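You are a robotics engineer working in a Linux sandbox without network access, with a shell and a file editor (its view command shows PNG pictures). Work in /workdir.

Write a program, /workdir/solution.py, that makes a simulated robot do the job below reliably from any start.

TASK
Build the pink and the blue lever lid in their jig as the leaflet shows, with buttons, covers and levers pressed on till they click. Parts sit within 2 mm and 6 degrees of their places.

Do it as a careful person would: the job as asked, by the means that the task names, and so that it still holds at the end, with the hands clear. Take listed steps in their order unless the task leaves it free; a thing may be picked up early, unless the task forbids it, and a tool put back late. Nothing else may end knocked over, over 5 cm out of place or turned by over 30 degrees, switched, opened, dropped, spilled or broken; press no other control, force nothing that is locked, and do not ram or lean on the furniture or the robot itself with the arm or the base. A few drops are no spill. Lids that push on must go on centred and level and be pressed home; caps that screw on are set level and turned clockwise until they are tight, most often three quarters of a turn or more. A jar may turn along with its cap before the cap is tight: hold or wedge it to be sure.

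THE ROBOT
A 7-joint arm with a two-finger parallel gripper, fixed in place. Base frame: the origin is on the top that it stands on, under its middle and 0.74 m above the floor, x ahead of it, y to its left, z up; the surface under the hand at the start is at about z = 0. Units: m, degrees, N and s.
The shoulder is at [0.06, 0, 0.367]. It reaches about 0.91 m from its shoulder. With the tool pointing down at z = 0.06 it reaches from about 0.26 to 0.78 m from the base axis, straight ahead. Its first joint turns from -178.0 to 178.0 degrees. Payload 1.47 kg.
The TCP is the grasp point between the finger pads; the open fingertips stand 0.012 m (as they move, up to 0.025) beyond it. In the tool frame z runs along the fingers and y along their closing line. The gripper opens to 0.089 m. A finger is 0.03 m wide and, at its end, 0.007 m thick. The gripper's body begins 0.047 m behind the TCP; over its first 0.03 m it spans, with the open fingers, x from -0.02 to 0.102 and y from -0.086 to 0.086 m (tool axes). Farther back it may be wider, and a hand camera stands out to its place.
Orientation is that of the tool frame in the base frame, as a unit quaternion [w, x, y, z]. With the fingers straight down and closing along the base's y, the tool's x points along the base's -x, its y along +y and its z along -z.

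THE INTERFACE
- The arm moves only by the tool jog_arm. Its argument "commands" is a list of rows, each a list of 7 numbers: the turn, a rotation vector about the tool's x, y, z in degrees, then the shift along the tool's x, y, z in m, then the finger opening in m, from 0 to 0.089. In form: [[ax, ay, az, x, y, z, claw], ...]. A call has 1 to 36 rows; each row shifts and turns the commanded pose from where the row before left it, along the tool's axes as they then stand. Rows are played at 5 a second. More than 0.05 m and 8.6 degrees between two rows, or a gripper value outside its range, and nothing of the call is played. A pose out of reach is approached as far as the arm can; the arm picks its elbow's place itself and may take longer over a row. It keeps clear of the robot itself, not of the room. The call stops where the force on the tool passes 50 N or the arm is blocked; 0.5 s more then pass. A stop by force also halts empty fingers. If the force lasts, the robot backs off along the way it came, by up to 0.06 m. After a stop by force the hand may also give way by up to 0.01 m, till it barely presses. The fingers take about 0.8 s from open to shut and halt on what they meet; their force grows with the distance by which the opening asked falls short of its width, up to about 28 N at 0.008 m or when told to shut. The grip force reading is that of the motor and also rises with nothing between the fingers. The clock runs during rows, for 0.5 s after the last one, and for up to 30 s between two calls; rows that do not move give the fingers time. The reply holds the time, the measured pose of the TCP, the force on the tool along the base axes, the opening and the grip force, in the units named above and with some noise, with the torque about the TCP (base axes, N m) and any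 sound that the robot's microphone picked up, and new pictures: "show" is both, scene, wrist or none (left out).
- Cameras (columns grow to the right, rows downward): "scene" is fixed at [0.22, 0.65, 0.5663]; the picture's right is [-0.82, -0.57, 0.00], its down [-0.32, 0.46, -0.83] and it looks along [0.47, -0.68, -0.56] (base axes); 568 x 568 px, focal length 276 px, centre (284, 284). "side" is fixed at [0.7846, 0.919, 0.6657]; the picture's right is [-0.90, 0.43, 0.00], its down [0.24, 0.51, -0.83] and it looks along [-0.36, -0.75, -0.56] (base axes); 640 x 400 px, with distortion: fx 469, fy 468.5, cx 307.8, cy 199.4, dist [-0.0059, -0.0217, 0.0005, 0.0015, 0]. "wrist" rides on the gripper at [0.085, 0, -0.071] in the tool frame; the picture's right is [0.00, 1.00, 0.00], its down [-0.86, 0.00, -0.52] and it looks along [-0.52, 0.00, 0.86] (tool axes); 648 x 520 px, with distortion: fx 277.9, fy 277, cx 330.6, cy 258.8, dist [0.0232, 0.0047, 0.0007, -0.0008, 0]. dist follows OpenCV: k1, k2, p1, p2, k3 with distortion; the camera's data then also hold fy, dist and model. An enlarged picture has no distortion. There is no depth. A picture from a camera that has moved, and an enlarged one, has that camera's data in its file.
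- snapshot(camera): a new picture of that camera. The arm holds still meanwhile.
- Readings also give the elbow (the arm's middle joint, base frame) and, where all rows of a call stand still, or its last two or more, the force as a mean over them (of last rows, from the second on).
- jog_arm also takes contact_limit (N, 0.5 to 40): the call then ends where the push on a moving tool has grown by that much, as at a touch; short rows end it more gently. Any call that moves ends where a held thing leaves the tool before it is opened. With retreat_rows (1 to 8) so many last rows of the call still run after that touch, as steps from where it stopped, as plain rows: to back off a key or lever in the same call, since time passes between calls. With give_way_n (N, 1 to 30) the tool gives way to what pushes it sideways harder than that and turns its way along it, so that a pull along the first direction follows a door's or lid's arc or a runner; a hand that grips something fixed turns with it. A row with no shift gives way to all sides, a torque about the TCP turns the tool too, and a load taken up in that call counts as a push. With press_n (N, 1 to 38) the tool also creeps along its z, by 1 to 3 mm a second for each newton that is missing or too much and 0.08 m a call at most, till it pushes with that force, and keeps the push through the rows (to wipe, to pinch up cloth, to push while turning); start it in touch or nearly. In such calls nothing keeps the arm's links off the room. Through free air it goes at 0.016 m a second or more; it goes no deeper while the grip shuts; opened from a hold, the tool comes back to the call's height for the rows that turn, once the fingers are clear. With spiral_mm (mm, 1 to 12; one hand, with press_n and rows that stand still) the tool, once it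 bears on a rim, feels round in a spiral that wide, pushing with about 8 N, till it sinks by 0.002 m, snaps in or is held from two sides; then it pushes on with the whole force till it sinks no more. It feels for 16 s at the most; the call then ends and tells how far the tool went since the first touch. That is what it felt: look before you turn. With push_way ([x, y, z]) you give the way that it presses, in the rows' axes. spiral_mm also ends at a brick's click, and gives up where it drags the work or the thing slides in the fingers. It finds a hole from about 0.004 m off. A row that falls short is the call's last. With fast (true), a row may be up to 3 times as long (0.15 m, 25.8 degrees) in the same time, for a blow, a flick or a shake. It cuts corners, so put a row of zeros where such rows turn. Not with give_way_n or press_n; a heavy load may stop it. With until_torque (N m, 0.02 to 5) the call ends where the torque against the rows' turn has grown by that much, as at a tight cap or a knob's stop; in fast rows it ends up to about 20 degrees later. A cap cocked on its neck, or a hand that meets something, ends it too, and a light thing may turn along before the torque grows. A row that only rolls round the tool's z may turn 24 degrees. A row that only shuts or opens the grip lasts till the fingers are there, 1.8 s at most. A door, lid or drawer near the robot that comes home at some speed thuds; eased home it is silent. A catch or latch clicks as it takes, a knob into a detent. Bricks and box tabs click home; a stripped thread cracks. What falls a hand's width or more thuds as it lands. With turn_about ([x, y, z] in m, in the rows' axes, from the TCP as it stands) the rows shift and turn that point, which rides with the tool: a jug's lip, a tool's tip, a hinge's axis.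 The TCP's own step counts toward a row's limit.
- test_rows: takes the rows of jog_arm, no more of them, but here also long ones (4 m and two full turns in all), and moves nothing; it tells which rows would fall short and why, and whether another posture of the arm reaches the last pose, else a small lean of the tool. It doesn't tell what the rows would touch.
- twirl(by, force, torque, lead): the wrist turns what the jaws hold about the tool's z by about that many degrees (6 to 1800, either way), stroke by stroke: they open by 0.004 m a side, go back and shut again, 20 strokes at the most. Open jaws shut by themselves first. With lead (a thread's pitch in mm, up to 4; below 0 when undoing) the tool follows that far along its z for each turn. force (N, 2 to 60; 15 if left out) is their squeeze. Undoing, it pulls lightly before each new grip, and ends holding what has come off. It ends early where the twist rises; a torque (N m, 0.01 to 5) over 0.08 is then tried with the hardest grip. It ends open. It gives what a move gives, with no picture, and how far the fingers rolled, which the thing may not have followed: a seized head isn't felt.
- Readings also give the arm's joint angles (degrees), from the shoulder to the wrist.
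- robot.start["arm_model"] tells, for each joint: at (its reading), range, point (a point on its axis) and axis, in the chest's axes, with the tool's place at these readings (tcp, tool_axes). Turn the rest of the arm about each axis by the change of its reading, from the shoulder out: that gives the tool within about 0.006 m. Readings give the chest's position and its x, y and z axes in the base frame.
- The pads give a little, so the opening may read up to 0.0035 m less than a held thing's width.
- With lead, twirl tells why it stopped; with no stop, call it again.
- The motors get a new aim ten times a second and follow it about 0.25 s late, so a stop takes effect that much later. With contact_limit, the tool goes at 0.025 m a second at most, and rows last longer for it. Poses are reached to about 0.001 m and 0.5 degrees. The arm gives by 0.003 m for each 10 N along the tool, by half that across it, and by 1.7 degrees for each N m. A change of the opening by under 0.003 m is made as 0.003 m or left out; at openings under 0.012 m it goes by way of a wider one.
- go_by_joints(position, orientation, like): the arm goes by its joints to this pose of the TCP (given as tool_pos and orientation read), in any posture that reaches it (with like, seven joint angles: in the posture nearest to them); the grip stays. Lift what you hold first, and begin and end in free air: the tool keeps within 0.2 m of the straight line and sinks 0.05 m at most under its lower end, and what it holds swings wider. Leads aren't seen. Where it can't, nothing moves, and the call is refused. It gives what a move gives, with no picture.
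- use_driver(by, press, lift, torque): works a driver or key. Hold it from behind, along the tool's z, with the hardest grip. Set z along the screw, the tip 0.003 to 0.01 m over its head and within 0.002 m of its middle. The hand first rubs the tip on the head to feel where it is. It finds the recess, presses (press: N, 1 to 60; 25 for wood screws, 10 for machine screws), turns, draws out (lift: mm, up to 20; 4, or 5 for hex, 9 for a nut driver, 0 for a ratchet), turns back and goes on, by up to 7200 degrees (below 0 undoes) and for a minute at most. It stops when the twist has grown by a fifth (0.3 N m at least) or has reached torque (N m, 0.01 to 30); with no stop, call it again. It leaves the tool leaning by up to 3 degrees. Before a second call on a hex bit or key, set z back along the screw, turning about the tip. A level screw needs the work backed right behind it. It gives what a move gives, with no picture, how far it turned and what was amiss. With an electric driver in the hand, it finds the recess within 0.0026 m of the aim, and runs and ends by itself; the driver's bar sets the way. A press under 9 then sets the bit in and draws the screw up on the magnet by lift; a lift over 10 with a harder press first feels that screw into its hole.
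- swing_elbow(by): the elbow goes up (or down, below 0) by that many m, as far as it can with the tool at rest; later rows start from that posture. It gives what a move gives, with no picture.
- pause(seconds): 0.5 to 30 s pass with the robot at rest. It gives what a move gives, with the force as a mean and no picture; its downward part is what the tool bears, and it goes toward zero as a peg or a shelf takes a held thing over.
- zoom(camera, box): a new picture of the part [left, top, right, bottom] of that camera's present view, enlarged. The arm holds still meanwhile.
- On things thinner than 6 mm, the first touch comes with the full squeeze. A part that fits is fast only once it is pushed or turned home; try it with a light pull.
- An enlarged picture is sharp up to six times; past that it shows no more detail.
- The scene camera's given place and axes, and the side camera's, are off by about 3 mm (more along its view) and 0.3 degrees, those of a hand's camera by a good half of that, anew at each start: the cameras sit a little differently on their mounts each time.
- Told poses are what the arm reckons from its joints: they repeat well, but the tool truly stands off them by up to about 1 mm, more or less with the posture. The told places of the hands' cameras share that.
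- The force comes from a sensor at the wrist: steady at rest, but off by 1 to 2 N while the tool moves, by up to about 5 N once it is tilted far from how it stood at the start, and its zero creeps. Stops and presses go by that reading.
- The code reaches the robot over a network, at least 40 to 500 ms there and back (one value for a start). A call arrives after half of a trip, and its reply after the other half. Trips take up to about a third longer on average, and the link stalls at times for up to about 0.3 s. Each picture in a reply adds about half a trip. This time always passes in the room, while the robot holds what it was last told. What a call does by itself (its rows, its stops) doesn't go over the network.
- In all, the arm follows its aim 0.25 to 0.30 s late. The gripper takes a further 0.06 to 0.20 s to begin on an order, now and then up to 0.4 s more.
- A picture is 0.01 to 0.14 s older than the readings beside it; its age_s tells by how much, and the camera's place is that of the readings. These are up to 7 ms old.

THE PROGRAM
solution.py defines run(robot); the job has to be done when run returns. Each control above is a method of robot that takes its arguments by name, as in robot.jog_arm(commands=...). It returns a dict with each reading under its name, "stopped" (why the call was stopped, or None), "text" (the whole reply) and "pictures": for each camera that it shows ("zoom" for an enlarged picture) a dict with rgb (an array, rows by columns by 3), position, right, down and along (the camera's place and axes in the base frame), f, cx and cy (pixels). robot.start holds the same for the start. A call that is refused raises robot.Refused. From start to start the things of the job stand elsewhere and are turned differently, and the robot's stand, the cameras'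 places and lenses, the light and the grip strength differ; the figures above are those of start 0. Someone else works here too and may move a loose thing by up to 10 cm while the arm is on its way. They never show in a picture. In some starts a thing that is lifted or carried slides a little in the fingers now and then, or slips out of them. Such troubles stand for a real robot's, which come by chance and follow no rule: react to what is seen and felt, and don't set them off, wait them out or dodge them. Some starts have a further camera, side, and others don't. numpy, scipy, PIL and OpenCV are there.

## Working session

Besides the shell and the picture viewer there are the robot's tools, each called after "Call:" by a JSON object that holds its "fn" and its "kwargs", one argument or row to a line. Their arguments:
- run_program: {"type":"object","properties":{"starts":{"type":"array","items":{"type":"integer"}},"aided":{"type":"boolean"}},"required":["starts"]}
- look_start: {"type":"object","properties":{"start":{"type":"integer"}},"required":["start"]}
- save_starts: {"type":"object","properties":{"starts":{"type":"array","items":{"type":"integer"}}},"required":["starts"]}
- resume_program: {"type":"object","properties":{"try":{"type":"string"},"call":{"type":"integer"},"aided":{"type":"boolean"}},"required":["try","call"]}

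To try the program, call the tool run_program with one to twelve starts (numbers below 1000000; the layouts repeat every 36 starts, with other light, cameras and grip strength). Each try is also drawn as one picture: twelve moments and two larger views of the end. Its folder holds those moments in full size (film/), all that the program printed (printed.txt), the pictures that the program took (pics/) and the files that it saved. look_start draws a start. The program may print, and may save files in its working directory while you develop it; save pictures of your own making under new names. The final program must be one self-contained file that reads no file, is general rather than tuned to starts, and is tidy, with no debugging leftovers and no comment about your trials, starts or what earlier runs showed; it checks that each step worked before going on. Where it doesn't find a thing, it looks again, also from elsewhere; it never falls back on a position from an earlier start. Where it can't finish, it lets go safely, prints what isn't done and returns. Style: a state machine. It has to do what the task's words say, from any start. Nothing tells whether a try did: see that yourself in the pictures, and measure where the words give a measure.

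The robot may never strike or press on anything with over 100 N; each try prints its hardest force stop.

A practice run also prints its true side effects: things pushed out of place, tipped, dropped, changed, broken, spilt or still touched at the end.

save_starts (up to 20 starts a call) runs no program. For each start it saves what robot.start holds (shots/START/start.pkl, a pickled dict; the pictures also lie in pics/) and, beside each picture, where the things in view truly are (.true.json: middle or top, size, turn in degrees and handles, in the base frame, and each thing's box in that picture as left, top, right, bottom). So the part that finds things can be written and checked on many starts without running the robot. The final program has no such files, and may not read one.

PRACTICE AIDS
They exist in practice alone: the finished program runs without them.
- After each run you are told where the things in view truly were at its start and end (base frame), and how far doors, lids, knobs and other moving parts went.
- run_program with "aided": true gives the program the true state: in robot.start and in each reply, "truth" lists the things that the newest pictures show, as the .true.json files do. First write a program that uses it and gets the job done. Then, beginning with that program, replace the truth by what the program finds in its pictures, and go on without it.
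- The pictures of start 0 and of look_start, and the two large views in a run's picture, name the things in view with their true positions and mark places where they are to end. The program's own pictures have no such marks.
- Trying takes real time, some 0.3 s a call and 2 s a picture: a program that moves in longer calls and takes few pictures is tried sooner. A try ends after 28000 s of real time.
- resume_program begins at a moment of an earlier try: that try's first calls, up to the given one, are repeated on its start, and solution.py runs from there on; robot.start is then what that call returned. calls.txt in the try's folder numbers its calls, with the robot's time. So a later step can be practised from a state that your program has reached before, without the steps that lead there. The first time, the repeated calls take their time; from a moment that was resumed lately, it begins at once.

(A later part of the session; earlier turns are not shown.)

Call:
{"fn": "run_program", "kwargs": {
  "starts": [129,130,131,132,133,134,135,136,137,138,139,140]
}}

```text
start 129: the program ran to its end; ended at 713 s after 454 calls; force stops 0; side effects: none; picture: runs/077_start129/film.png
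truly, at the start (base frame, m): lid valve middle [0.673, 0.221, 0.023], turned -179.0 degrees; valve seal middle [0.487, 0.244, 0.006], turned 24.0 degrees; lid stopper middle [0.353, 0.212, 0.012], turned 71.0 degrees; valve spring middle [0.629, 0.023, 0.008], turned -28.0 degrees; lid valve middle [0.104, -0.372, 0.023], turned -117.0 degrees; valve seal middle [0.233, -0.368, 0.006], turned -96.0 degrees; lid stopper middle [0.245, -0.251, 0.012], turned -56.0 degrees; valve button middle [0.546, 0.124, 0.006], turned 7.0 degrees; lid cover middle [0.549, 0.022, 0.014], turned 42.0 degrees; lid lever middle [0.496, 0.095, 0.005], turned 33.0 degrees; valve button middle [0.165, -0.425, 0.006], turned 28.0 degrees; lid cover middle [0.337, -0.12, 0.014], turned -10.0 degrees; lid lever middle [0.251, -0.143, 0.005], turned -51.0 degrees; leaflet middle [0.522, -0.225, 0.133], turned -135.0 degrees
truly, at the end (base frame, m): lid valve middle [0.261, -0.043, 0.035], turned -111.0 degrees; valve seal middle [0.339, 0.036, 0.022], turned 0.0 degrees; lid stopper middle [0.339, 0.036, 0.032], turned 46.0 degrees; valve spring middle [0.339, 0.036, 0.041], turned -41.0 degrees; lid valve middle [0.339, 0.036, 0.035], turned -23.0 degrees; valve seal middle [0.261, -0.043, 0.022], turned -88.0 degrees; lid stopper middle [0.261, -0.043, 0.032], turned -21.0 degrees; valve button middle [0.339, 0.036, 0.056], turned 32.0 degrees; lid cover middle [0.34, 0.035, 0.052], turned -45.0 degrees; lid lever middle [0.325, 0.049, 0.063], turned -44.0 degrees; valve button middle [0.261, -0.043, 0.056], turned 145.0 degrees; lid cover middle [0.262, -0.044, 0.052], turned -45.0 degrees; lid lever middle [0.247, -0.029, 0.063], turned -45.0 degrees; leaflet middle [0.522, -0.225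, 0.133], turned -135.0 degrees
Both lids are built.

start 130: the program ran to its end; ended at 754 s after 558 calls; force stops 0; side effects: none; picture: runs/077_start130/film.png
truly, at the start (base frame, m): lid valve middle [0.844, 0.113, 0.023], turned -45.0 degrees; valve seal middle [0.514, 0.427, 0.006], turned 21.0 degrees; lid stopper middle [0.593, 0.114, 0.012], turned -89.0 degrees; valve spring middle [0.564, -0.003, 0.008], turned -132.0 degrees; lid valve middle [0.375, -0.238, 0.023], turned 153.0 degrees; valve seal middle [0.231, -0.017, 0.006], turned -17.0 degrees; lid stopper middle [0.53, 0.042, 0.012], turned -33.0 degrees; valve spring middle [0.344, -0.018, 0.008], turned -21.0 degrees; valve button middle [0.483, 0.308, 0.006], turned 95.0 degrees; lid cover middle [0.738, 0.437, 0.014], turned 138.0 degrees; lid lever middle [0.658, 0.312, 0.005], turned -156.0 degrees; valve button middle [0.197, -0.101, 0.006], turned -6.0 degrees; lid cover middle [0.462, -0.037, 0.014], turned -6.0 degrees; lid lever middle [0.331, 0.055, 0.005], turned -45.0 degrees; leaflet middle [0.664, -0.084, 0.133], turned -135.0 degrees
truly, at the end (base frame, m): lid valve middle [0.404, 0.099, 0.035], turned -81.0 degrees; valve seal middle [0.404, 0.099, 0.022], turned -6.0 degrees; lid stopper middle [0.48, 0.176, 0.032], turned -75.0 degrees; valve spring middle [0.403, 0.098, 0.041], turned -126.0 degrees; lid valve middle [0.481, 0.176, 0.035], turned -139.0 degrees; valve seal middle [0.481, 0.177, 0.022], turned 20.0 degrees; lid stopper middle [0.404, 0.099, 0.032], turned -19.0 degrees; valve spring middle [0.48, 0.176, 0.041], turned 4.0 degrees; valve button middle [0.481, 0.176, 0.056], turned 82.0 degrees; lid cover middle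 [0.482, 0.175, 0.052], turned -45.0 degrees; lid lever middle [0.457, 0.207, 0.044], turned -39.0 degrees; valve button middle [0.404, 0.099, 0.056], turned 39.0 degrees; lid cover middle [0.405, 0.097, 0.052], turned -45.0 degrees; lid lever middle [0.331, 0.055, 0.005], turned -45.0 degrees; leaflet middle [0.664, -0.085, 0.133], turned -135.0 degrees
lever of the pink lid: it did not click
lever of the pink lid: it did not click
lever of the pink lid: it did not click
lever of the pink lid: it did not click
lever of the pink lid: it did not click
lever of the pink lid: it did not click
lever of the pink lid: it did not click
Not done: lever of the pink lid, lever of the blue lid

start 131: the program ran to its end; ended at 1052 s after 575 calls; force stops 0; side effects: none; picture: runs/077_start131/film.png
truly, at the start (base frame, m): lid valve middle [0.505, 0.128, 0.023], turned 26.0 degrees; valve seal middle [0.416, 0.317, 0.006], turned 9.0 degrees; lid stopper middle [0.414, 0.197, 0.012], turned -63.0 degrees; valve spring middle [0.594, 0.085, 0.008], turned -151.0 degrees; lid valve middle [0.3, -0.065, 0.023], turned -110.0 degrees; valve seal middle [0.286, -0.156, 0.006], turned -88.0 degrees; lid stopper middle [0.385, -0.038, 0.012], turned -59.0 degrees; valve spring middle [0.243, -0.099, 0.008], turned 173.0 degrees; valve button middle [0.632, 0.227, 0.006], turned -70.0 degrees; lid cover middle [0.449, 0.018, 0.014], turned -132.0 degrees; lid lever middle [0.361, 0.025, 0.005], turned -127.0 degrees; valve button middle [0.21, -0.375, 0.006], turned 122.0 degrees; lid cover middle [0.184, -0.196, 0.014], turned 69.0 degrees; lid lever middle [0.169, -0.11, 0.005], turned -121.0 degrees; leaflet middle [0.492, -0.172, 0.133],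 turned -136.0 degrees
truly, at the end (base frame, m): lid valve middle [0.227, -0.007, 0.035], turned -65.0 degrees; valve seal middle [0.227, -0.007, 0.022], turned -36.0 degrees; lid stopper middle [0.304, 0.071, 0.032], turned -80.0 degrees; valve spring middle [0.227, -0.006, 0.041], turned -38.0 degrees; lid valve middle [0.304, 0.071, 0.035], turned -81.0 degrees; valve seal middle [0.304, 0.072, 0.022], turned -40.0 degrees; lid stopper middle [0.227, -0.006, 0.032], turned -65.0 degrees; valve spring middle [0.303, 0.071, 0.041], turned -147.0 degrees; valve button middle [0.227, -0.007, 0.056], turned -99.0 degrees; lid cover middle [0.305, 0.07, 0.052], turned -46.0 degrees; lid lever middle [0.29, 0.085, 0.063], turned -46.0 degrees; valve button middle [0.304, 0.071, 0.056], turned -153.0 degrees; lid cover middle [0.228, -0.008, 0.052], turned -46.0 degrees; lid lever middle [0.213, 0.008, 0.063], turned -46.0 degrees; leaflet middle [0.492, -0.172, 0.133], turned -136.0 degrees
Both lids are built.

start 132: the program ran to its end; ended at 657 s after 483 calls; force stops 0; side effects: none; picture: runs/077_start132/film.png
truly, at the start (base frame, m): lid valve middle [0.666, 0.307, 0.023], turned 13.0 degrees; valve seal middle [0.492, 0.18, 0.006], turned -71.0 degrees; lid stopper middle [0.268, -0.041, 0.012], turned -160.0 degrees; valve spring middle [0.54, 0.154, 0.008], turned 5.0 degrees; lid valve middle [0.354, -0.076, 0.023], turned -81.0 degrees; valve seal middle [0.155, -0.112, 0.006], turned 57.0 degrees; lid stopper middle [0.41, 0.041, 0.012], turned -142.0 degrees; valve spring middle [0.307, -0.126, 0.008], turned 126.0 degrees; valve button middle [0.463, 0.385, 0.006], turned 107.0 degrees; lid cover middle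 [0.767, 0.232, 0.014], turned -26.0 degrees; lid lever middle [0.548, 0.382, 0.005], turned 141.0 degrees; valve button middle [0.202, 0.026, 0.006], turned -148.0 degrees; lid cover middle [0.308, -0.251, 0.014], turned -99.0 degrees; lid lever middle [0.239, -0.315, 0.005], turned -80.0 degrees
truly, at the end (base frame, m): lid valve middle [0.297, 0.064, 0.035], turned -1.0 degrees; valve seal middle [0.375, 0.142, 0.022], turned -74.0 degrees; lid stopper middle [0.374, 0.142, 0.032], turned -133.0 degrees; valve spring middle [0.374, 0.142, 0.041], turned 12.0 degrees; lid valve middle [0.375, 0.142, 0.035], turned -72.0 degrees; valve seal middle [0.297, 0.064, 0.022], turned 158.0 degrees; lid stopper middle [0.298, 0.064, 0.032], turned -138.0 degrees; valve spring middle [0.298, 0.064, 0.041], turned 174.0 degrees; valve button middle [0.297, 0.064, 0.056], turned 82.0 degrees; lid cover middle [0.375, 0.141, 0.052], turned -45.0 degrees; lid lever middle [0.36, 0.156, 0.063], turned -45.0 degrees; valve button middle [0.375, 0.142, 0.056], turned 158.0 degrees; lid cover middle [0.299, 0.063, 0.052], turned -45.0 degrees; lid lever middle [0.284, 0.078, 0.063], turned -45.0 degrees; leaflet middle [0.558, -0.119, 0.133], turned -135.0 degrees
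Both lids are built.

start 133: the program ran to its end; ended at 755 s after 480 calls; force stops 0; side effects: none; picture: runs/077_start133/film.png
truly, at the start (base frame, m): lid valve middle [0.543, 0.263, 0.023], turned -163.0 degrees; valve seal middle [0.514, 0.005, 0.006], turned 139.0 degrees; lid stopper middle [0.432, -0.11, 0.012], turned -120.0 degrees; valve spring middle [0.833, 0.085, 0.008], turned -44.0 degrees; lid valve middle [0.228, 0.013, 0.023], turned 55.0 degrees; valve seal middle [0.28, -0.196, 0.006], turned 50.0 degrees; lid stopper middle [0.355, -0.152, 0.012], turned -68.0 degrees; valve spring middle [0.355, -0.234, 0.008], turned 3.0 degrees; valve button middle [0.507, -0.05, 0.006], turned 78.0 degrees; lid cover middle [0.491, 0.174, 0.014], turned -128.0 degrees; lid lever middle [0.488, 0.044, 0.006], turned 133.0 degrees; valve button middle [0.228, -0.054, 0.006], turned -4.0 degrees; lid cover middle [0.206, -0.219, 0.014], turned 49.0 degrees; lid lever middle [0.245, -0.391, 0.005], turned 137.0 degrees; leaflet middle [0.605, -0.218, 0.133], turned -135.0 degrees
truly, at the end (base frame, m): lid valve middle [0.332, -0.042, 0.035], turned 158.0 degrees; valve seal middle [0.41, 0.036, 0.022], turned 142.0 degrees; lid stopper middle [0.41, 0.036, 0.032], turned -95.0 degrees; valve spring middle [0.332, -0.042, 0.041], turned -109.0 degrees; lid valve middle [0.41, 0.036, 0.035], turned 45.0 degrees; valve seal middle [0.332, -0.042, 0.022], turned 74.0 degrees; lid stopper middle [0.332, -0.042, 0.032], turned -33.0 degrees; valve spring middle [0.41, 0.035, 0.041], turned 44.0 degrees; valve button middle [0.41, 0.036, 0.056], turned 91.0 degrees; lid cover middle [0.411, 0.035, 0.052], turned -45.0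 degrees; lid lever middle [0.396, 0.05, 0.063], turned -45.0 degrees; valve button middle [0.332, -0.042, 0.056], turned 11.0 degrees; lid cover middle [0.334, -0.043, 0.052], turned -46.0 degrees; lid lever middle [0.319, -0.028, 0.063], turned -46.0 degrees; leaflet middle [0.605, -0.218, 0.133], turned -135.0 degrees
stopper of the blue lid: the fingers did not close on it
stopper of the blue lid: it is no longer where it was
Both lids are built.

start 134: the program ran to its end; ended at 666 s after 462 calls; force stops 0; side effects: none; picture: runs/077_start134/film.png
truly, at the start (base frame, m): lid valve middle [0.554, 0.076, 0.023], turned -26.0 degrees; valve seal middle [0.469, 0.263, 0.006], turned -107.0 degrees; lid stopper middle [0.637, 0.38, 0.012], turned 57.0 degrees; valve spring middle [0.526, 0.209, 0.008], turned -62.0 degrees; lid valve middle [0.486, -0.052, 0.023], turned 104.0 degrees; valve seal middle [0.217, -0.107, 0.006], turned -104.0 degrees; lid stopper middle [0.637, 0.124, 0.012], turned 17.0 degrees; valve spring middle [0.462, 0.001, 0.008], turned -100.0 degrees; valve button middle [0.634, 0.261, 0.006], turned 144.0 degrees; lid cover middle [0.754, 0.284, 0.014], turned -13.0 degrees; lid lever middle [0.543, 0.005, 0.005], turned -59.0 degrees; valve button middle [0.256, -0.164, 0.006], turned 76.0 degrees; lid cover middle [0.368, -0.112, 0.014], turned -44.0 degrees; lid lever middle [0.376, -0.235, 0.005], turned 73.0 degrees; leaflet middle [0.628, -0.119, 0.133], turned -135.0 degrees
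truly, at the end (base frame, m): lid valve middle [0.445, 0.141, 0.035], turned -11.0 degrees; valve seal middle [0.445, 0.141, 0.022], turned -124.0 degrees; lid stopper middle [0.445, 0.142, 0.032], turned 42.0 degrees; valve spring middle [0.367, 0.064, 0.041], turned -76.0 degrees; lid valve middle [0.368, 0.064, 0.035], turned 110.0 degrees; valve seal middle [0.368, 0.065, 0.022], turned -71.0 degrees; lid stopper middle [0.367, 0.064, 0.032], turned 6.0 degrees; valve spring middle [0.445, 0.141, 0.041], turned -93.0 degrees; valve button middle [0.445, 0.141, 0.056], turned 133.0 degrees; lid cover middle [0.446, 0.14, 0.052], turned -45.0 degrees; lid lever middle [0.431, 0.155, 0.063], turned -45.0 degrees; valve button middle [0.368, 0.064, 0.056], turned 125.0 degrees; lid cover middle [0.369, 0.063, 0.052], turned -45.0 degrees; lid lever middle [0.354, 0.078, 0.063], turned -45.0 degrees; leaflet middle [0.628, -0.119, 0.133], turned -135.0 degrees
lever of the pink lid: it did not click
Both lids are built.

start 135: the program ran to its end; ended at 796 s after 543 calls; force stops 0; side effects: none; picture: runs/077_start135/film.png
truly, at the start (base frame, m): lid valve middle [0.432, -0.284, 0.023], turned 20.0 degrees; valve seal middle [0.328, 0.094, 0.006], turned 121.0 degrees; lid stopper middle [0.231, -0.05, 0.012], turned -4.0 degrees; valve spring middle [0.368, 0.163, 0.008], turned 0.0 degrees; lid valve middle [0.378, -0.222, 0.023], turned 21.0 degrees; valve seal middle [0.305, -0.392, 0.006], turned 107.0 degrees; lid stopper middle [0.222, -0.398, 0.012], turned -169.0 degrees; valve spring middle [0.431, -0.18, 0.008], turned 172.0 degrees; valve button middle [0.397, -0.046, 0.006], turned 18.0 degrees; lid cover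 middle [0.17, 0.13, 0.014], turned 40.0 degrees; lid lever middle [0.336, -0.057, 0.005], turned 24.0 degrees; valve button middle [0.379, -0.392, 0.006], turned -52.0 degrees; lid cover middle [0.311, -0.47, 0.014], turned -86.0 degrees; lid lever middle [0.445, -0.597, 0.005], turned 124.0 degrees; leaflet middle [0.579, -0.24, 0.133], turned -90.0 degrees
truly, at the end (base frame, m): lid valve middle [0.265, -0.295, 0.035], turned -1.0 degrees; valve seal middle [0.265, -0.295, 0.022], turned 51.0 degrees; lid stopper middle [0.265, -0.185, 0.032], turned -36.0 degrees; valve spring middle [0.264, -0.295, 0.041], turned 180.0 degrees; lid valve middle [0.265, -0.185, 0.035], turned 16.0 degrees; valve seal middle [0.266, -0.185, 0.022], turned 125.0 degrees; lid stopper middle [0.264, -0.295, 0.032], turned -154.0 degrees; valve spring middle [0.265, -0.185, 0.041], turned 144.0 degrees; valve button middle [0.265, -0.295, 0.056], turned -28.0 degrees; lid cover middle [0.267, -0.185, 0.052], turned 0.0 degrees; lid lever middle [0.245, -0.185, 0.063], turned 0.0 degrees; valve button middle [0.265, -0.185, 0.056], turned -42.0 degrees; lid cover middle [0.266, -0.295, 0.052], turned 2.0 degrees; lid lever middle [0.245, -0.296, 0.063], turned 2.0 degrees; leaflet middle [0.579, -0.24, 0.133], turned -90.0 degrees
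spring of the blue lid: a move ended early (the held thing left the tool; the commanded pose is now the measured one)
spring of the blue lid: the hand cannot get at it
spring of the blue lid: the hand cannot get at it
spring of the blue lid: it is not where it seemed to be
Both lids are built.

start 136: the program ran to its end; ended at 664 s after 450 calls; force stops 0; side effects: none; picture: runs/077_start136/film.png
truly, at the start (base frame, m): lid valve middle [0.602, 0.258, 0.023], turned 46.0 degrees; valve seal middle [0.598, 0.144, 0.006], turned 113.0 degrees; lid stopper middle [0.556, 0.201, 0.012], turned -138.0 degrees; valve spring middle [0.674, 0.337, 0.008], turned -130.0 degrees; lid valve middle [0.269, -0.058, 0.023], turned -47.0 degrees; valve seal middle [0.158, -0.06, 0.006], turned -134.0 degrees; lid stopper middle [0.373, -0.098, 0.012], turned -105.0 degrees; valve spring middle [0.262, 0.074, 0.008], turned -44.0 degrees; valve button middle [0.595, 0.419, 0.006], turned 11.0 degrees; lid cover middle [0.441, 0.293, 0.014], turned -171.0 degrees; lid lever middle [0.5, 0.111, 0.005], turned -126.0 degrees; valve button middle [0.227, -0.32, 0.006], turned 153.0 degrees; lid cover middle [0.452, -0.02, 0.014], turned 108.0 degrees; lid lever middle [0.3, -0.191, 0.005], turned 98.0 degrees; leaflet middle [0.603, -0.13, 0.133], turned -135.0 degrees
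truly, at the end (base frame, m): lid valve middle [0.332, 0.029, 0.035], turned 22.0 degrees; valve seal middle [0.41, 0.106, 0.022], turned 116.0 degrees; lid stopper middle [0.409, 0.106, 0.032], turned -148.0 degrees; valve spring middle [0.332, 0.029, 0.041], turned -150.0 degrees; lid valve middle [0.41, 0.106, 0.035], turned -13.0 degrees; valve seal middle [0.332, 0.029, 0.022], turned 137.0 degrees; lid stopper middle [0.332, 0.029, 0.032], turned -82.0 degrees; valve spring middle [0.41, 0.106, 0.041], turned -33.0 degrees; valve button middle [0.41, 0.106, 0.056], turned -15.0 degrees; lid cover middle [0.411, 0.105, 0.052], turned -45.0 degrees; lid lever middle [0.396, 0.12, 0.063], turned -45.0 degrees; valve button middle [0.332, 0.029, 0.056], turned -145.0 degrees; lid cover middle [0.334, 0.028, 0.052], turned -45.0 degrees; lid lever middle [0.318, 0.043, 0.063], turned -45.0 degrees; leaflet middle [0.603, -0.13, 0.133], turned -135.0 degrees
Both lids are built.

start 137: the program ran to its end; ended at 859 s after 610 calls; force stops 0; side effects: none; picture: runs/077_start137/film.png
truly, at the start (base frame, m): lid valve middle [0.464, 0.047, 0.023], turned 133.0 degrees; valve seal middle [0.43, 0.3, 0.006], turned -173.0 degrees; lid stopper middle [0.545, 0.146, 0.012], turned 167.0 degrees; valve spring middle [0.612, 0.204, 0.008], turned -169.0 degrees; lid valve middle [0.343, -0.099, 0.023], turned -164.0 degrees; valve seal middle [0.327, -0.25, 0.006], turned -69.0 degrees; lid stopper middle [0.409, -0.013, 0.012], turned 93.0 degrees; valve spring middle [0.199, -0.227, 0.008], turned -91.0 degrees; valve button middle [0.608, 0.054, 0.006], turned -137.0 degrees; lid cover middle [0.569, 0.341, 0.014], turned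 -77.0 degrees; lid lever middle [0.657, 0.276, 0.005], turned 134.0 degrees; valve button middle [0.242, -0.023, 0.006], turned -117.0 degrees; lid cover middle [0.364, -0.354, 0.014], turned -151.0 degrees; lid lever middle [0.209, -0.006, 0.005], turned -6.0 degrees; leaflet middle [0.593, -0.155, 0.133], turned -135.0 degrees
truly, at the end (base frame, m): lid valve middle [0.41, 0.106, 0.035], turned 147.0 degrees; valve seal middle [0.41, 0.106, 0.022], turned 161.0 degrees; lid stopper middle [0.409, 0.106, 0.032], turned 167.0 degrees; valve spring middle [0.409, 0.106, 0.041], turned -160.0 degrees; lid valve middle [0.332, 0.029, 0.035], turned -139.0 degrees; valve seal middle [0.332, 0.029, 0.022], turned -23.0 degrees; lid stopper middle [0.332, 0.029, 0.032], turned 93.0 degrees; valve spring middle [0.333, 0.029, 0.041], turned -13.0 degrees; valve button middle [0.41, 0.106, 0.056], turned -121.0 degrees; lid cover middle [0.411, 0.105, 0.052], turned -46.0 degrees; lid lever middle [0.396, 0.12, 0.063], turned -46.0 degrees; valve button middle [0.332, 0.029, 0.056], turned -77.0 degrees; lid cover middle [0.334, 0.028, 0.052], turned -45.0 degrees; lid lever middle [0.318, 0.043, 0.063], turned -44.0 degrees; leaflet middle [0.593, -0.155, 0.133], turned -135.0 degrees
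button of the pink lid: a move ended early (the held thing left the tool; the commanded pose is now the measured one)
Both lids are built.

start 138: the program ran to its end; ended at 731 s after 548 calls; force stops 0; side effects: none; picture: runs/077_start138/film.png
truly, at the start (base frame, m): lid valve middle [0.504, -0.01, 0.023], turned -175.0 degrees; valve seal middle [0.69, 0.289, 0.006], turned -99.0 degrees; lid stopper middle [0.503, 0.12, 0.012], turned 139.0 degrees; valve spring middle [0.491, 0.305, 0.008], turned 134.0 degrees; lid valve middle [0.6, 0.051, 0.023], turned -145.0 degrees; valve seal middle [0.256, -0.183, 0.006], turned -75.0 degrees; lid stopper middle [0.335, -0.08, 0.012], turned -153.0 degrees; valve spring middle [0.295, -0.13, 0.008], turned -139.0 degrees; valve button middle [0.414, 0.233, 0.006], turned 103.0 degrees; lid cover middle [0.597, 0.163, 0.014], turned -57.0 degrees; lid lever middle [0.467, 0.193, 0.005], turned -142.0 degrees; valve button middle [0.285, -0.372, 0.006], turned -145.0 degrees; lid cover middle [0.349, -0.307, 0.014], turned 149.0 degrees; lid lever middle [0.396, -0.025, 0.005], turned -105.0 degrees; leaflet middle [0.593, -0.155, 0.133], turned -135.0 degrees
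truly, at the end (base frame, m): lid valve middle [0.41, 0.106, 0.035], turned -158.0 degrees; valve seal middle [0.333, 0.029, 0.022], turned -116.0 degrees; lid stopper middle [0.41, 0.106, 0.032], turned 144.0 degrees; valve spring middle [0.333, 0.029, 0.041], turned 100.0 degrees; lid valve middle [0.333, 0.028, 0.035], turned -142.0 degrees; valve seal middle [0.41, 0.106, 0.022], turned -17.0 degrees; lid stopper middle [0.333, 0.029, 0.032], turned -128.0 degrees; valve spring middle [0.41, 0.106, 0.041], turned -99.0 degrees; valve button middle [0.41, 0.106, 0.056], turned 88.0 degrees; lid cover middle [0.411, 0.104, 0.052], turned -45.0 degrees; lid lever middle [0.382, 0.134, 0.043], turned -23.0 degrees; valve button middle [0.333, 0.028, 0.056], turned -71.0 degrees; lid cover middle [0.334, 0.027, 0.052], turned -45.0 degrees; lid lever middle [0.396, -0.025, 0.005], turned -105.0 degrees; leaflet middle [0.593, -0.155, 0.133], turned -135.0 degrees
button of the blue lid: the fingers did not close on it
button of the blue lid: it is no longer where it was
lever of the pink lid: it did not click
lever of the pink lid: it did not click
lever of the pink lid: it did not click
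lever of the pink lid: it did not click
lever of the pink lid: it did not click
lever of the pink lid: it did not click
lever of the pink lid: it did not click
Not done: lever of the pink lid, lever of the blue lid

start 139: the program ran to its end; ended at 724 s after 463 calls; force stops 0; side effects: none; picture: runs/077_start139/film.png
truly, at the start (base frame, m): lid valve middle [0.596, 0.484, 0.023], turned 168.0 degrees; valve seal middle [0.512, 0.334, 0.006], turned -31.0 degrees; lid stopper middle [0.475, 0.073, 0.012], turned -36.0 degrees; valve spring middle [0.67, 0.214, 0.008], turned -31.0 degrees; lid valve middle [0.253, 0.09, 0.023], turned -29.0 degrees; valve seal middle [0.36, 0.031, 0.006], turned -34.0 degrees; lid stopper middle [0.546, 0.123, 0.012], turned 31.0 degrees; valve spring middle [0.401, -0.167, 0.008], turned -77.0 degrees; valve button middle [0.737, 0.201, 0.006], turned 20.0 degrees; lid cover middle [0.401, 0.341, 0.014], turned -155.0 degrees; lid lever middle [0.767, 0.314, 0.005], turned -91.0 degrees; valve button middle [0.343, -0.177, 0.006], turned -74.0 degrees; lid cover middle [0.396, -0.055, 0.014], turned 69.0 degrees; lid lever middle [0.296, -0.034, 0.005], turned -130.0 degrees
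truly, at the end (base frame, m): lid valve middle [0.367, 0.134, 0.035], turned 156.0 degrees; valve seal middle [0.367, 0.135, 0.022], turned -42.0 degrees; lid stopper middle [0.445, 0.212, 0.032], turned -21.0 degrees; valve spring middle [0.445, 0.212, 0.041], turned -23.0 degrees; lid valve middle [0.445, 0.212, 0.035], turned -25.0 degrees; valve seal middle [0.445, 0.212, 0.022], turned -9.0 degrees; lid stopper middle [0.367, 0.135, 0.032], turned 35.0 degrees; valve spring middle [0.368, 0.134, 0.041], turned -15.0 degrees; valve button middle [0.445, 0.212, 0.056], turned 36.0 degrees; lid cover middle [0.446, 0.211, 0.052], turned -46.0 degrees; lid lever middle [0.431, 0.226, 0.063], turned -45.0 degrees; valve button middle [0.367, 0.134, 0.056], turned -20.0 degrees; lid cover middle [0.369, 0.133, 0.052], turned -45.0 degrees; lid lever middle [0.353, 0.148, 0.063], turned -45.0 degrees; leaflet middle [0.628, -0.049, 0.133], turned -135.0 degrees
Both lids are built.

start 140: the program ran to its end; ended at 696 s after 519 calls; force stops 0; side effects: none; picture: runs/077_start140/film.png
truly, at the start (base frame, m): lid valve middle [0.54, 0.195, 0.023], turned -44.0 degrees; valve seal middle [0.516, 0.348, 0.006], turned -11.0 degrees; lid stopper middle [0.625, 0.507, 0.012], turned -84.0 degrees; valve spring middle [0.584, 0.247, 0.008], turned 135.0 degrees; lid valve middle [0.348, -0.151, 0.023], turned 121.0 degrees; valve seal middle [0.154, -0.084, 0.006], turned -54.0 degrees; lid stopper middle [0.271, -0.036, 0.012], turned -123.0 degrees; valve spring middle [0.377, -0.002, 0.008], turned -48.0 degrees; valve button middle [0.591, 0.305, 0.006], turned 18.0 degrees; lid cover middle [0.463, 0.13, 0.014], turned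 -152.0 degrees; lid lever middle [0.737, 0.404, 0.005], turned 121.0 degrees; valve button middle [0.423, 0.009, 0.006], turned 67.0 degrees; lid cover middle [0.207, 0.109, 0.014], turned -176.0 degrees; lid lever middle [0.382, 0.139, 0.005], turned -144.0 degrees; leaflet middle [0.595, -0.002, 0.133], turned -133.0 degrees
truly, at the end (base frame, m): lid valve middle [0.409, 0.247, 0.035], turned -23.0 degrees; valve seal middle [0.409, 0.247, 0.022], turned -13.0 degrees; lid stopper middle [0.409, 0.248, 0.032], turned -89.0 degrees; valve spring middle [0.332, 0.171, 0.041], turned 135.0 degrees; lid valve middle [0.332, 0.17, 0.035], turned 174.0 degrees; valve seal middle [0.332, 0.17, 0.022], turned -132.0 degrees; lid stopper middle [0.332, 0.171, 0.032], turned -89.0 degrees; valve spring middle [0.409, 0.248, 0.041], turned -2.0 degrees; valve button middle [0.332, 0.17, 0.056], turned 24.0 degrees; lid cover middle [0.411, 0.246, 0.052], turned -44.0 degrees; lid lever middle [0.395, 0.261, 0.063], turned -44.0 degrees; valve button middle [0.409, 0.247, 0.056], turned 103.0 degrees; lid cover middle [0.333, 0.169, 0.052], turned -45.0 degrees; lid lever middle [0.318, 0.185, 0.063], turned -45.0 degrees; leaflet middle [0.595, -0.002, 0.133], turned -133.0 degrees
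Both lids are built.
```

```bash
cd /workdir/runs; for r in 130 138; do echo == $r; n=$(grep -n "STATE choose lever pink" 077_start$r/log.txt | head -1 | cut -d: -f1); tail -n +$n 077_start$r/log.txt | grep -v "  seen" | cut -c1-220 | head -75; done
```

```text
== 130
STATE choose lever pink 670 s call 382
plan lever [ 658.5  313.8   -2.5  -10.4    0.2 -155.4] [ 27.5 703.   27.   -0.    0.   -3.3] open 31.8 cost 1.8 True
STATE approach lever pink 670 s call 382
   t566.6 [ 16.  355.8 124.5   0.1   0.1  29. ] J [ 15.   4.   1. 152.  -0.  23. -29.] F [-0.1 -0.1 -0.8] g32.0   
   t569.4 [ 27.6 703.3 125.2   0.    0.1  -3.3] J [28. 64. -0. 52.  0. 64.  3.] F [-0.1  0.2 -0.4] g32.0   
   t570.5 [ 27.5 703.6  87.8   0.   -0.   -3.3] J [28. 67. -0. 52.  0. 61.  3.] F [0.1 0.6 0. ] g32.0   
   t571.7 [ 27.5 703.3  87.4   0.    0.1  -3.3] J [28. 67. -0. 52.  0. 61.  3.] F [-0.2  0.1 -0.4] g32.0   
   view 59
   t573.7 [ 33.1 711.   96.4  -0.1   0.1  -9. ] J [33. 70.  0. 46. -0. 65.  9.] F [ 0.  -0.3 -1. ] g32.0   
   t574.9 [ 33.2 711.3  96.7   0.    0.1  -8.9] J [33. 70.  0. 46. -0. 65.  9.] F [ 0.  -0.2 -0.6] g32.0   
   view 60
  stereo [ 658.1  311.6    2.1   -6.6   -1.2 -156.2] 0.67; [67. 64. 63. 17. 23. 21. 17. 24. 20. 44. 43. 25.]
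   t577.1 [ 27.6 703.3  87.1   0.1  -0.   -3.3] J [27. 67.  0. 52.  0. 61.  3.] F [-0.3 -0.1 -0.5] g32.0   
plan lever [ 658.1  311.6    2.1   -6.6   -1.2 -156.2] [ 27.4 701.6  27.2  -0.    0.   -3.7] open 31.8 cost 1.0 True
STATE grasp lever pink 678 s call 391
   t578.0 [ 27.3 701.3  86.4   0.    0.1  -3.7] J [27. 67.  0. 53.  0. 60.  4.] F [ 0.   0.2 -0.8] g32.0   
   t581.3 [ 27.4 701.9  27.2   0.    0.1  -3.7] J [27. 74.  0. 48. -0. 57.  4.] F [ 0.1 -0.4 -0.3] g32.0   
   t582.8 [ 27.4 701.9  27.3   0.    0.1  -3.7] J [27. 74.  0. 48. -0. 57.  4.] F [-0.  -0.1 -0.3] g18.0   
grasped 18.0 [ 0.3  0.1 -0.1  0.  -0.1  0. ]
   t583.9 [ 27.3 701.7  86.9   0.1   0.2  -3.7] J [27. 67.  0. 53. -0. 61.  4.] F [-0.1  0.1 -1.1] g18.0   
STATE carry lever pink 682 s call 395
   t585.1 [ 27.4 701.  111.3   0.    0.1  -3.7] J [27. 64.  0. 54. -0. 62.  4.] F [ 0.  -0.3 -1.1] g18.0   
   t588.4 [ 26.4 399.7 111.4   4.4   1.4 108.6] J [  23.   13.    2.  142.    9.   26. -118.] F [ 0.1  0.  -0.6] g18.0   
STATE line_up lever pink 686 s call 397
   t589.6 [ 26.4 399.7 111.4   4.4   1.4 108.5] J [  23.   13.    2.  142.    9.   26. -118.] F [ 0.1 -0.1 -0.7] g18.0   
   view 61
held [-0.5  0.6 -0. ] [ 0.  -0.2  0.2] 0.56
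base cover [-0.4 -0.4  0. ] [ 0.   0.  -0.5] 0.50
STATE insert lever pink 688 s call 399
   t591.0 [ 27.8 442.  108.8  12.7   3.6 107.1] J [  18.   21.    6.  130.   18.   35. -127.] F [ 0.   0.  -0.7] g18.0   
   t593.0 [ 27.8 441.8  97.3  12.6   3.7 107.1] J [  18.   23.    6.  130.   18.   33. -127.] F [ 0.1 -0.4 -0.4] g18.0   
hook at -0.1 [-0.9 -0.1  0.9]
   t595.3 [ 28.4 440.7  90.3   4.6   1.4 106.4] J [  26.   22.    2.  133.    9.   26. -116.] F [ 0.  -0.2 -0.4] g18.0   
   t596.5 [ 28.4 440.5  89.3   4.6   1.4 106.3] J [  26.   22.    2.  133.    9.   26. -116.] F [-0.1 -0.2  0.1] g18.0  stopped in row 3: the force on the tool changed by as much as was asked; the commanded pose now lies
insert 0 height 62.0 off [-1.3  0.1  0.8 -0.  -0.1 -0. ]
STATE straighten lever pink 699 s call 403
STATE release lever pink 699 s call 403
   t598.2 [ 28.4 440.5  89.2   4.6   1.4 106.3] J [  26.   22.    2.  133.    9.   26. -116.] F [-0.2 -0.2 -0.3] g24.8   
   t599.3 [ 28.4 440.  139.5   4.7   1.3 106.4] J [  25.   14.    2.  134.    8.   34. -114.] F [-0.3  0.  -0.5] g24.8   
STATE verify lever pink 702 s call 405
   t600.4 [ 28.4 440.2 139.3   4.6   1.4 106.4] J [  25.   14.    2.  134.    8.   34. -114.] F [-0.2 -0.1 -0.5] g24.8   
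   view 62
seated [ 0.6  0.3  0.1 -0.1 -2.1 -0.3] 0.30 258
STATE press lever pink 703 s call 407
   t602.1 [ 28.4 440.2 139.3   4.6   1.4 106.4] J [  25.   14.    2.  134.    8.   34. -114.] F [-0.2 -0.1 -0.5] g0.0   
   t604.8 [ 21.8 457.6 139.    0.1   0.   22.3] J [ 23.  16.  -1. 131.   1.  32. -23.] F [-0.3  0.1 -0.4] g0.0   
   t605.7 [ 21.9 457.1 109.6   0.1   0.   22.4] J [ 23.  21.  -1. 131.   1.  28. -23.] F [-0.2  0.  -0.6] g0.0   
   t608.0 [ 21.9 457.4  90.7   0.1   0.   22.4] J [ 23.  24.  -1. 131.   1.  25. -23.] F [ 0.  -0.1  0.1] g0.0  stopped in row 9: the force on the tool changed by as much as was asked; the commanded pose now lies on the 
   t609.0 [ 21.9 457.6  90.7   0.1  -0.1  22.4] J [ 23.  24.  -1. 131.   1.  25. -23.] F [-0.8 -0.4  2.3] g0.0   
   t610.0 [ 21.9 457.8  90.6   0.   -0.1  22.4] J [ 23.  24.  -1. 131.   1.  25. -23.] F [-1.4 -0.3  5.9] g0.0   
   t610.9 [ 21.9 457.9  90.6   0.1  -0.1  22.4] J [ 23.  24.  -1. 131.   1.  25. -23.] F [-2.5 -0.6  8.4] g0.0   
   t611.8 [ 21.9 457.9  90.6   0.1  -0.1  22.4] J [ 23.  24.  -1. 131.   1.  25. -23.] F [-3.6 -1.1 10.5] g0.0   
   t612.7 [ 21.9 458.   90.6   0.1  -0.1  22.4] J [ 23.  24.  -1. 131.   1.  25. -23.] F [-4.6 -1.4 12.8] g0.0   
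   t613.6 [ 21.9 458.2  90.4   0.1  -0.2  22.4] J [ 22.  24.  -1. 131.   1.  25. -23.] F [-5.  -1.5 16.8] g0.0   
   t614.5 [ 21.9 458.2  90.4   0.   -0.2  22.4] J [ 23.  24.  -1. 131.   1.  25. -23.] F [-3.7 -1.3 17.5] g0.0   
   t615.4 [ 21.9 458.2  90.4   0.   -0.2  22.4] J [ 23.  24.  -1. 131.   1.  25. -23.] F [-4.5 -1.8 19.8] g0.0   
   t616.3 [ 21.9 458.2  90.4   0.   -0.3  22.4] J [ 23.  24.  -1. 131.   1.  25. -23.] F [-5.  -1.4 23.3] g0.0   
   t617.2 [ 21.9 458.2  90.4   0.   -0.3  22.4] J [ 23.  24.  -1. 131.   1.  25. -23.] F [-5.7 -2.  25.7] g0.0   
   t618.1 [ 21.9 458.2  90.4   0.   -0.5  22.4] J [ 23.  24.  -1. 131.   1.  25. -23.] F [-4.6 -2.1 26.7] g0.0   
   t619.0 [ 21.9 458.2  90.4   0.   -0.5  22.4] J [ 23.  24.  -1. 131.   1.  25. -23.] F [-5.6 -2.4 29. ] g0.0   
   t620.0 [ 21.9 458.2  90.4   0.   -0.5  22.4] J [ 23.  24.  -1. 131.   1.  24. -23.] F [-5.9 -2.4 32.5] g0.0   
   t620.9 [ 21.9 458.2  90.4   0.   -0.6  22.4] J [ 23.  24.  -1. 132.   1.  24. -23.] F [-5.5 -1.5 34. ] g0.0   
   t621.8 [ 21.9 458.2  90.3   0.   -0.6  22.4] J [ 23.  24.  -1. 131.   1.  24. -23.] F [-6.4 -1.8 35.8] g0.0   
pressed 0 force 36.4 [ 0.8  0.3 -1.3]
   t622.9 [ 21.9 456.8 123.    0.1   0.   22.4] J [ 22.  18.  -0. 132.   0.  30. -23.] F [-0.1 -0.1 -0.7] g0.0   
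TROUBLE it did not click 
STATE recover lever pink 747 s call 427
   t624.0 [ 21.9 457.3 123.5   0.1   0.   22.5] J [ 22.  18.  -0. 132.   0.  30. -23.] F [ 0.   0.1 -0.5] g0.0   
STATE press lever pink 748 s call 428
   t625.0 [ 21.7 458.3 108.6   0.1   0.   22.6] J [ 22.  21.  -0. 131.   0.  28. -23.] F [-0.4 -0.2 -0.5] g0.0   
   t627.4 [ 21.7 458.9  90.6   0.1   0.   22.6] J [ 22.  24.  -0. 131.   0.  25. -23.] F [ 0.2  0.  -0.1] g0.0  stopped in row 9: the force on the tool changed by as much as was asked; the commanded pose now lies on the 
   t628.3 [ 21.7 458.8  90.6   0.1   0.   22.6] J [ 22.  24.  -0. 131.   0.  25. -23.] F [-0.9 -0.5  2.2] g0.0   
   t629.2 [ 21.7 459.   90.5   0.   -0.1  22.6] J [ 22.  24.  -0. 131.   0.  25. -23.] F [-1.2 -0.1  5.5] g0.0   
   t630.1 [ 21.7 459.   90.5   0.1   0.   22.6] J [ 22.  24.  -0. 131.   0.  25. -23.] F [-2.7 -0.5  8.1] g0.0   
   t631.0 [ 21.7 459.1  90.5   0.1   0.   22.6] J [ 22.  24.  -0. 131.   0.  25. -23.] F [-3.3 -0.8 10.6] g0.0   
== 138
STATE choose lever pink 670 s call 381
plan lever [ 467.8  193.7    0.3   -5.7   -3.5 -141.9] [ 26.1 478.1  27.   -0.   -0.   11.9] open 31.8 cost 1.3 True
STATE approach lever pink 670 s call 381
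   t557.8 [  6.  271.6 125.1  -0.   -0.   38.7] J [  6. -10.  -0. 169.  -0.  21. -39.] F [-0.6 -0.6  0.5] g31.9   
   t560.3 [ 26.1 477.6 124.3  -0.   -0.1  12.2] J [ 25.  21.   1. 127.  -1.  32. -12.] F [-0.5 -0.6  0.5] g31.9   
   t562.1 [ 26.1 479.1  87.1  -0.   -0.1  12.1] J [ 25.  27.   1. 126.  -1.  27. -11.] F [-0.5 -0.7  0.7] g31.9   
   t563.3 [ 26.1 479.   87.   -0.   -0.1  12.1] J [ 25.  27.   1. 126.  -1.  27. -11.] F [-0.6 -0.6  0.7] g31.9   
   view 62
   t565.3 [ 34.6 468.7  97.2  -0.    0.    3.6] J [ 32.  24.   2. 129.  -2.  27.  -2.] F [-0.7 -0.7  0.6] g31.9   
   t566.4 [ 34.6 469.2  97.2  -0.    0.    3.6] J [ 32.  24.   2. 129.  -2.  27.  -2.] F [-0.6 -0.6  0.6] g31.9   
   view 63
  stereo [ 466.4  192.2    2.4   -6.1   -2.2 -141.8] 0.71; [71. 69. 67. 19. 18. 15. 17. 22. 21. 43. 45. 37.]
   t568.4 [ 26.2 478.9  86.3   0.1  -0.   12. ] J [ 24.  27.   2. 126.  -1.  27. -11.] F [-0.4 -0.3  0.6] g31.9   
plan lever [ 466.4  192.2    2.4   -6.1   -2.2 -141.8] [ 26.  476.3  27.4  -0.   -0.   12.1] open 31.8 cost 1.0 True
STATE grasp lever pink 678 s call 390
   t569.3 [ 26.  476.   87.7  -0.    0.   12.2] J [ 24.  26.   2. 127.  -2.  27. -11.] F [-0.4 -0.6  0.6] g31.9   
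   t572.7 [ 26.  476.7  27.1  -0.    0.   12.2] J [ 25.  36.   1. 125.  -2.  19. -11.] F [-0.4 -0.3  1. ] g31.9   
   t574.0 [ 26.  476.3  26.9  -0.    0.   12.2] J [ 25.  36.   1. 125.  -2.  19. -11.] F [-0.5 -0.7  0.8] g17.9   
grasped 17.9 [-0.   0.3  0.5  0.  -0.  -0.1]
   t575.0 [ 26.  475.8  87.1  -0.    0.   12.1] J [ 24.  26.   2. 127.  -2.  27. -11.] F [-0.4 -0.6  0.8] g17.9   
STATE carry lever pink 682 s call 394
   t576.1 [ 26.  476.2 109.7  -0.    0.   12.2] J [ 24.  23.   2. 127.  -2.  30. -11.] F [-0.6 -0.5  0.4] g17.9   
   t579.2 [ 20.5 307.7 110.7   4.4   2.  114.7] J [  14.    1.    6.  160.   12.   22. -127.] F [-0.4 -0.4  0.6] g17.9   
STATE line_up lever pink 685 s call 396
   t580.3 [ 20.5 307.6 110.6   4.5   2.1 114.7] J [  14.    1.    6.  160.   12.   22. -127.] F [-0.4 -0.6  0.7] g17.9   
   view 64
held [-0.2 -0.1 -0.1] [-0.1 -0.1  0.3] 0.55
base cover [-1.5 -0.5  0. ] [ 0.   0.  -0.1] 0.53
STATE insert lever pink 687 s call 398
   t582.5 [ 22.8 346.8 107.9  12.1   4.9 112.6] J [  12.    9.    6.  149.   22.   30. -136.] F [-0.3 -0.5  0.5] g17.9   
   t583.4 [ 22.8 347.1 108.   12.1   4.9 112.6] J [  12.    9.    6.  149.   22.   30. -136.] F [-0.5 -0.4  0.7] g17.9   
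   t584.2 [ 23.  347.  107.7  12.1   4.9 112.5] J [  12.    9.    6.  149.   22.   30. -136.] F [-0.4 -0.6  0.5] g17.9   
   t585.1 [ 22.8 347.8 108.   12.1   4.9 112.6] J [  12.    9.    6.  148.   22.   30. -136.] F [-0.1 -0.4  0.5] g17.9   
   t586.0 [ 23.  347.  108.7  12.1   4.9 112.5] J [  12.    9.    6.  149.   22.   30. -136.] F [-0.3 -0.7  0.5] g17.9   
   t588.1 [ 22.9 348.1  98.7  12.1   4.9 112.5] J [  16.   11.    3.  148.   24.   29. -138.] F [-0.2 -0.6  1.2] g17.9  stopped in row 7: the force on the tool changed by as much as was asked; the commanded pose now lies
hook at 2.2 [-1.   0.8  3.2]
   t590.3 [ 23.6 345.1  90.8   4.8   1.8 111.6] J [  22.   10.    1.  152.   14.   19. -126.] F [-0.6 -0.6  0.7] g17.9   
   t591.8 [ 23.6 345.7  88.8   4.8   1.8 111.8] J [  22.   11.    1.  152.   14.   19. -126.] F [-0.3 -0.8  0.9] g17.9  stopped in row 4: the force on the tool changed by as much as was asked; the commanded pose now lies
insert 0 height 62.1 off [-1.2  0.2  0.9  0.2  0.1 -0. ]
STATE straighten lever pink 700 s call 406
STATE release lever pink 700 s call 406
   t592.8 [ 23.6 345.7  88.7   4.8   1.8 111.8] J [  22.   11.    1.  152.   14.   19. -126.] F [-0.4 -0.6  0.8] g24.9   
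   t593.9 [ 23.7 344.6 138.8   4.8   1.6 111.7] J [  22.    0.   -0.  153.   10.   29. -122.] F [-0.5 -0.4  0.8] g24.9   
STATE verify lever pink 702 s call 408
   t595.0 [ 23.7 345.6 139.1   4.8   1.8 111.7] J [  22.    1.   -0.  153.   10.   29. -122.] F [-0.5 -0.5  0.7] g24.9   
   view 65
seated [-0.7  0.1 -0.   0.1 -6.   0.9] 0.31 261
STATE press lever pink 703 s call 410
   t597.1 [ 23.8 346.6 138.8   4.8   1.8 111.6] J [  22.    1.   -0.  152.   10.   29. -122.] F [-0.5 -0.5  0.7] g0.0   
   t599.8 [ 16.  366.7 139.3   0.   -0.2  30. ] J [ 21.   3.  -5. 150.   1.  26. -30.] F [-0.3 -0.4  0.8] g0.0   
   t600.6 [ 16.1 367.2 109.4   0.   -0.1  30. ] J [ 16.   9.   0. 150.   0.  21. -30.] F [-0.5 -0.5  0.7] g0.0   
   t601.5 [ 15.9 366.6 108.8   0.1  -0.2  30. ] J [ 16.   9.   0. 151.   0.  20. -30.] F [-0.6 -0.4  0.8] g0.0   
   t603.8 [ 16.  366.8  90.1   0.1  -0.2  29.9] J [ 16.  13.   0. 150.   0.  17. -30.] F [-0.2 -0.3  1.2] g0.0  stopped in row 8: the force on the tool changed by as much as was asked; the commanded pose now lies on the 
   t604.7 [ 16.  366.8  90.1   0.   -0.1  29.9] J [ 16.  13.   0. 150.   0.  17. -30.] F [-1.3 -0.7  3.6] g0.0   
   t605.5 [ 16.  366.8  90.1   0.   -0.1  29.9] J [ 16.  13.   0. 150.   0.  17. -30.] F [-2.1 -0.8  6.4] g0.0   
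   t606.4 [ 16.  366.8  90.    0.   -0.1  29.9] J [ 16.  13.   0. 150.   0.  17. -30.] F [-2.3 -1.2 11. ] g0.0   
   t607.2 [ 16.  366.8  90.    0.   -0.1  29.9] J [ 16.  13.   0. 150.   0.  17. -30.] F [-3.2 -1.5 13.5] g0.0   
   t608.1 [ 16.  366.8  90.    0.   -0.1  29.9] J [ 16.  13.   0. 150.   0.  17. -30.] F [-5.   0.3 15.9] g0.0   
   t608.9 [ 16.  366.8  90.    0.   -0.1  29.9] J [ 16.  13.  -0. 150.  -0.  17. -30.] F [-4.9 -2.2 20.2] g0.0   
   t609.8 [ 16.  366.8  90.    0.   -0.2  29.9] J [ 16.  13.   0. 150.   0.  17. -30.] F [-5.9 -0.2 22.9] g0.0   
   t610.6 [ 16.  366.8  90.   -0.1  -0.2  29.9] J [ 16.  13.  -0. 150.  -0.  17. -30.] F [-4.8 -2.6 25.1] g0.0   
   t611.5 [ 16.  366.8  90.    0.   -0.2  29.9] J [ 16.  13.   0. 150.   0.  17. -30.] F [-7.2 -1.  30.1] g0.0   
   t612.4 [ 16.  366.8  90.   -0.2  -0.4  29.9] J [ 16.  13.  -0. 150.  -0.  17. -30.] F [-6.2 -3.2 31.9] g0.0   
   t613.2 [ 16.  366.8  90.   -0.1  -0.5  30. ] J [ 16.  13.  -0. 150.  -0.  16. -30.] F [-5.9 -1.  33.3] g0.0   
   t614.1 [ 16.  366.8  90.   -0.1  -0.5  30. ] J [ 16.  13.  -0. 150.  -0.  16. -30.] F [-6.7 -1.4 35.7] g0.0   
   t614.9 [ 16.  366.8  90.   -0.2  -0.6  30. ] J [ 16.  13.  -0. 150.  -0.  16. -30.] F [-7.1 -1.8 40.1] g0.0   
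pressed 0 force 39.3 [ 0.3  0.3 -1. ]
   t616.0 [ 15.9 366.3 124.2   0.    0.   30. ] J [ 16.   6.   0. 150.  -0.  24. -30.] F [-0.4 -0.3  0.8] g0.0   
TROUBLE it did not click 
STATE recover lever pink 738 s call 429
   t617.1 [ 15.9 366.5 124.1   0.    0.   30. ] J [ 16.   6.   0. 150.  -0.  24. -30.] F [-0.4 -0.5  0.5] g0.0   
STATE press lever pink 739 s call 430
   t618.0 [ 15.8 367.5 108.9  -0.    0.1  30.1] J [ 16.   9.   0. 150.  -0.  21. -30.] F [-0.3 -0.4  0.4] g0.0   
   t620.3 [ 15.7 368.3  90.1   0.    0.   30.2] J [ 15.  13.   0. 150.  -0.  17. -30.] F [-0.5 -0.4  1.2] g0.0  stopped in row 9: the force on the tool changed by as much as was asked; the commanded pose now lies on the 
   t621.2 [ 15.7 368.1  90.1   0.   -0.1  30.2] J [ 16.  13.   0. 150.  -0.  17. -30.] F [ 1.1 -0.3  3.2] g0.0   
```

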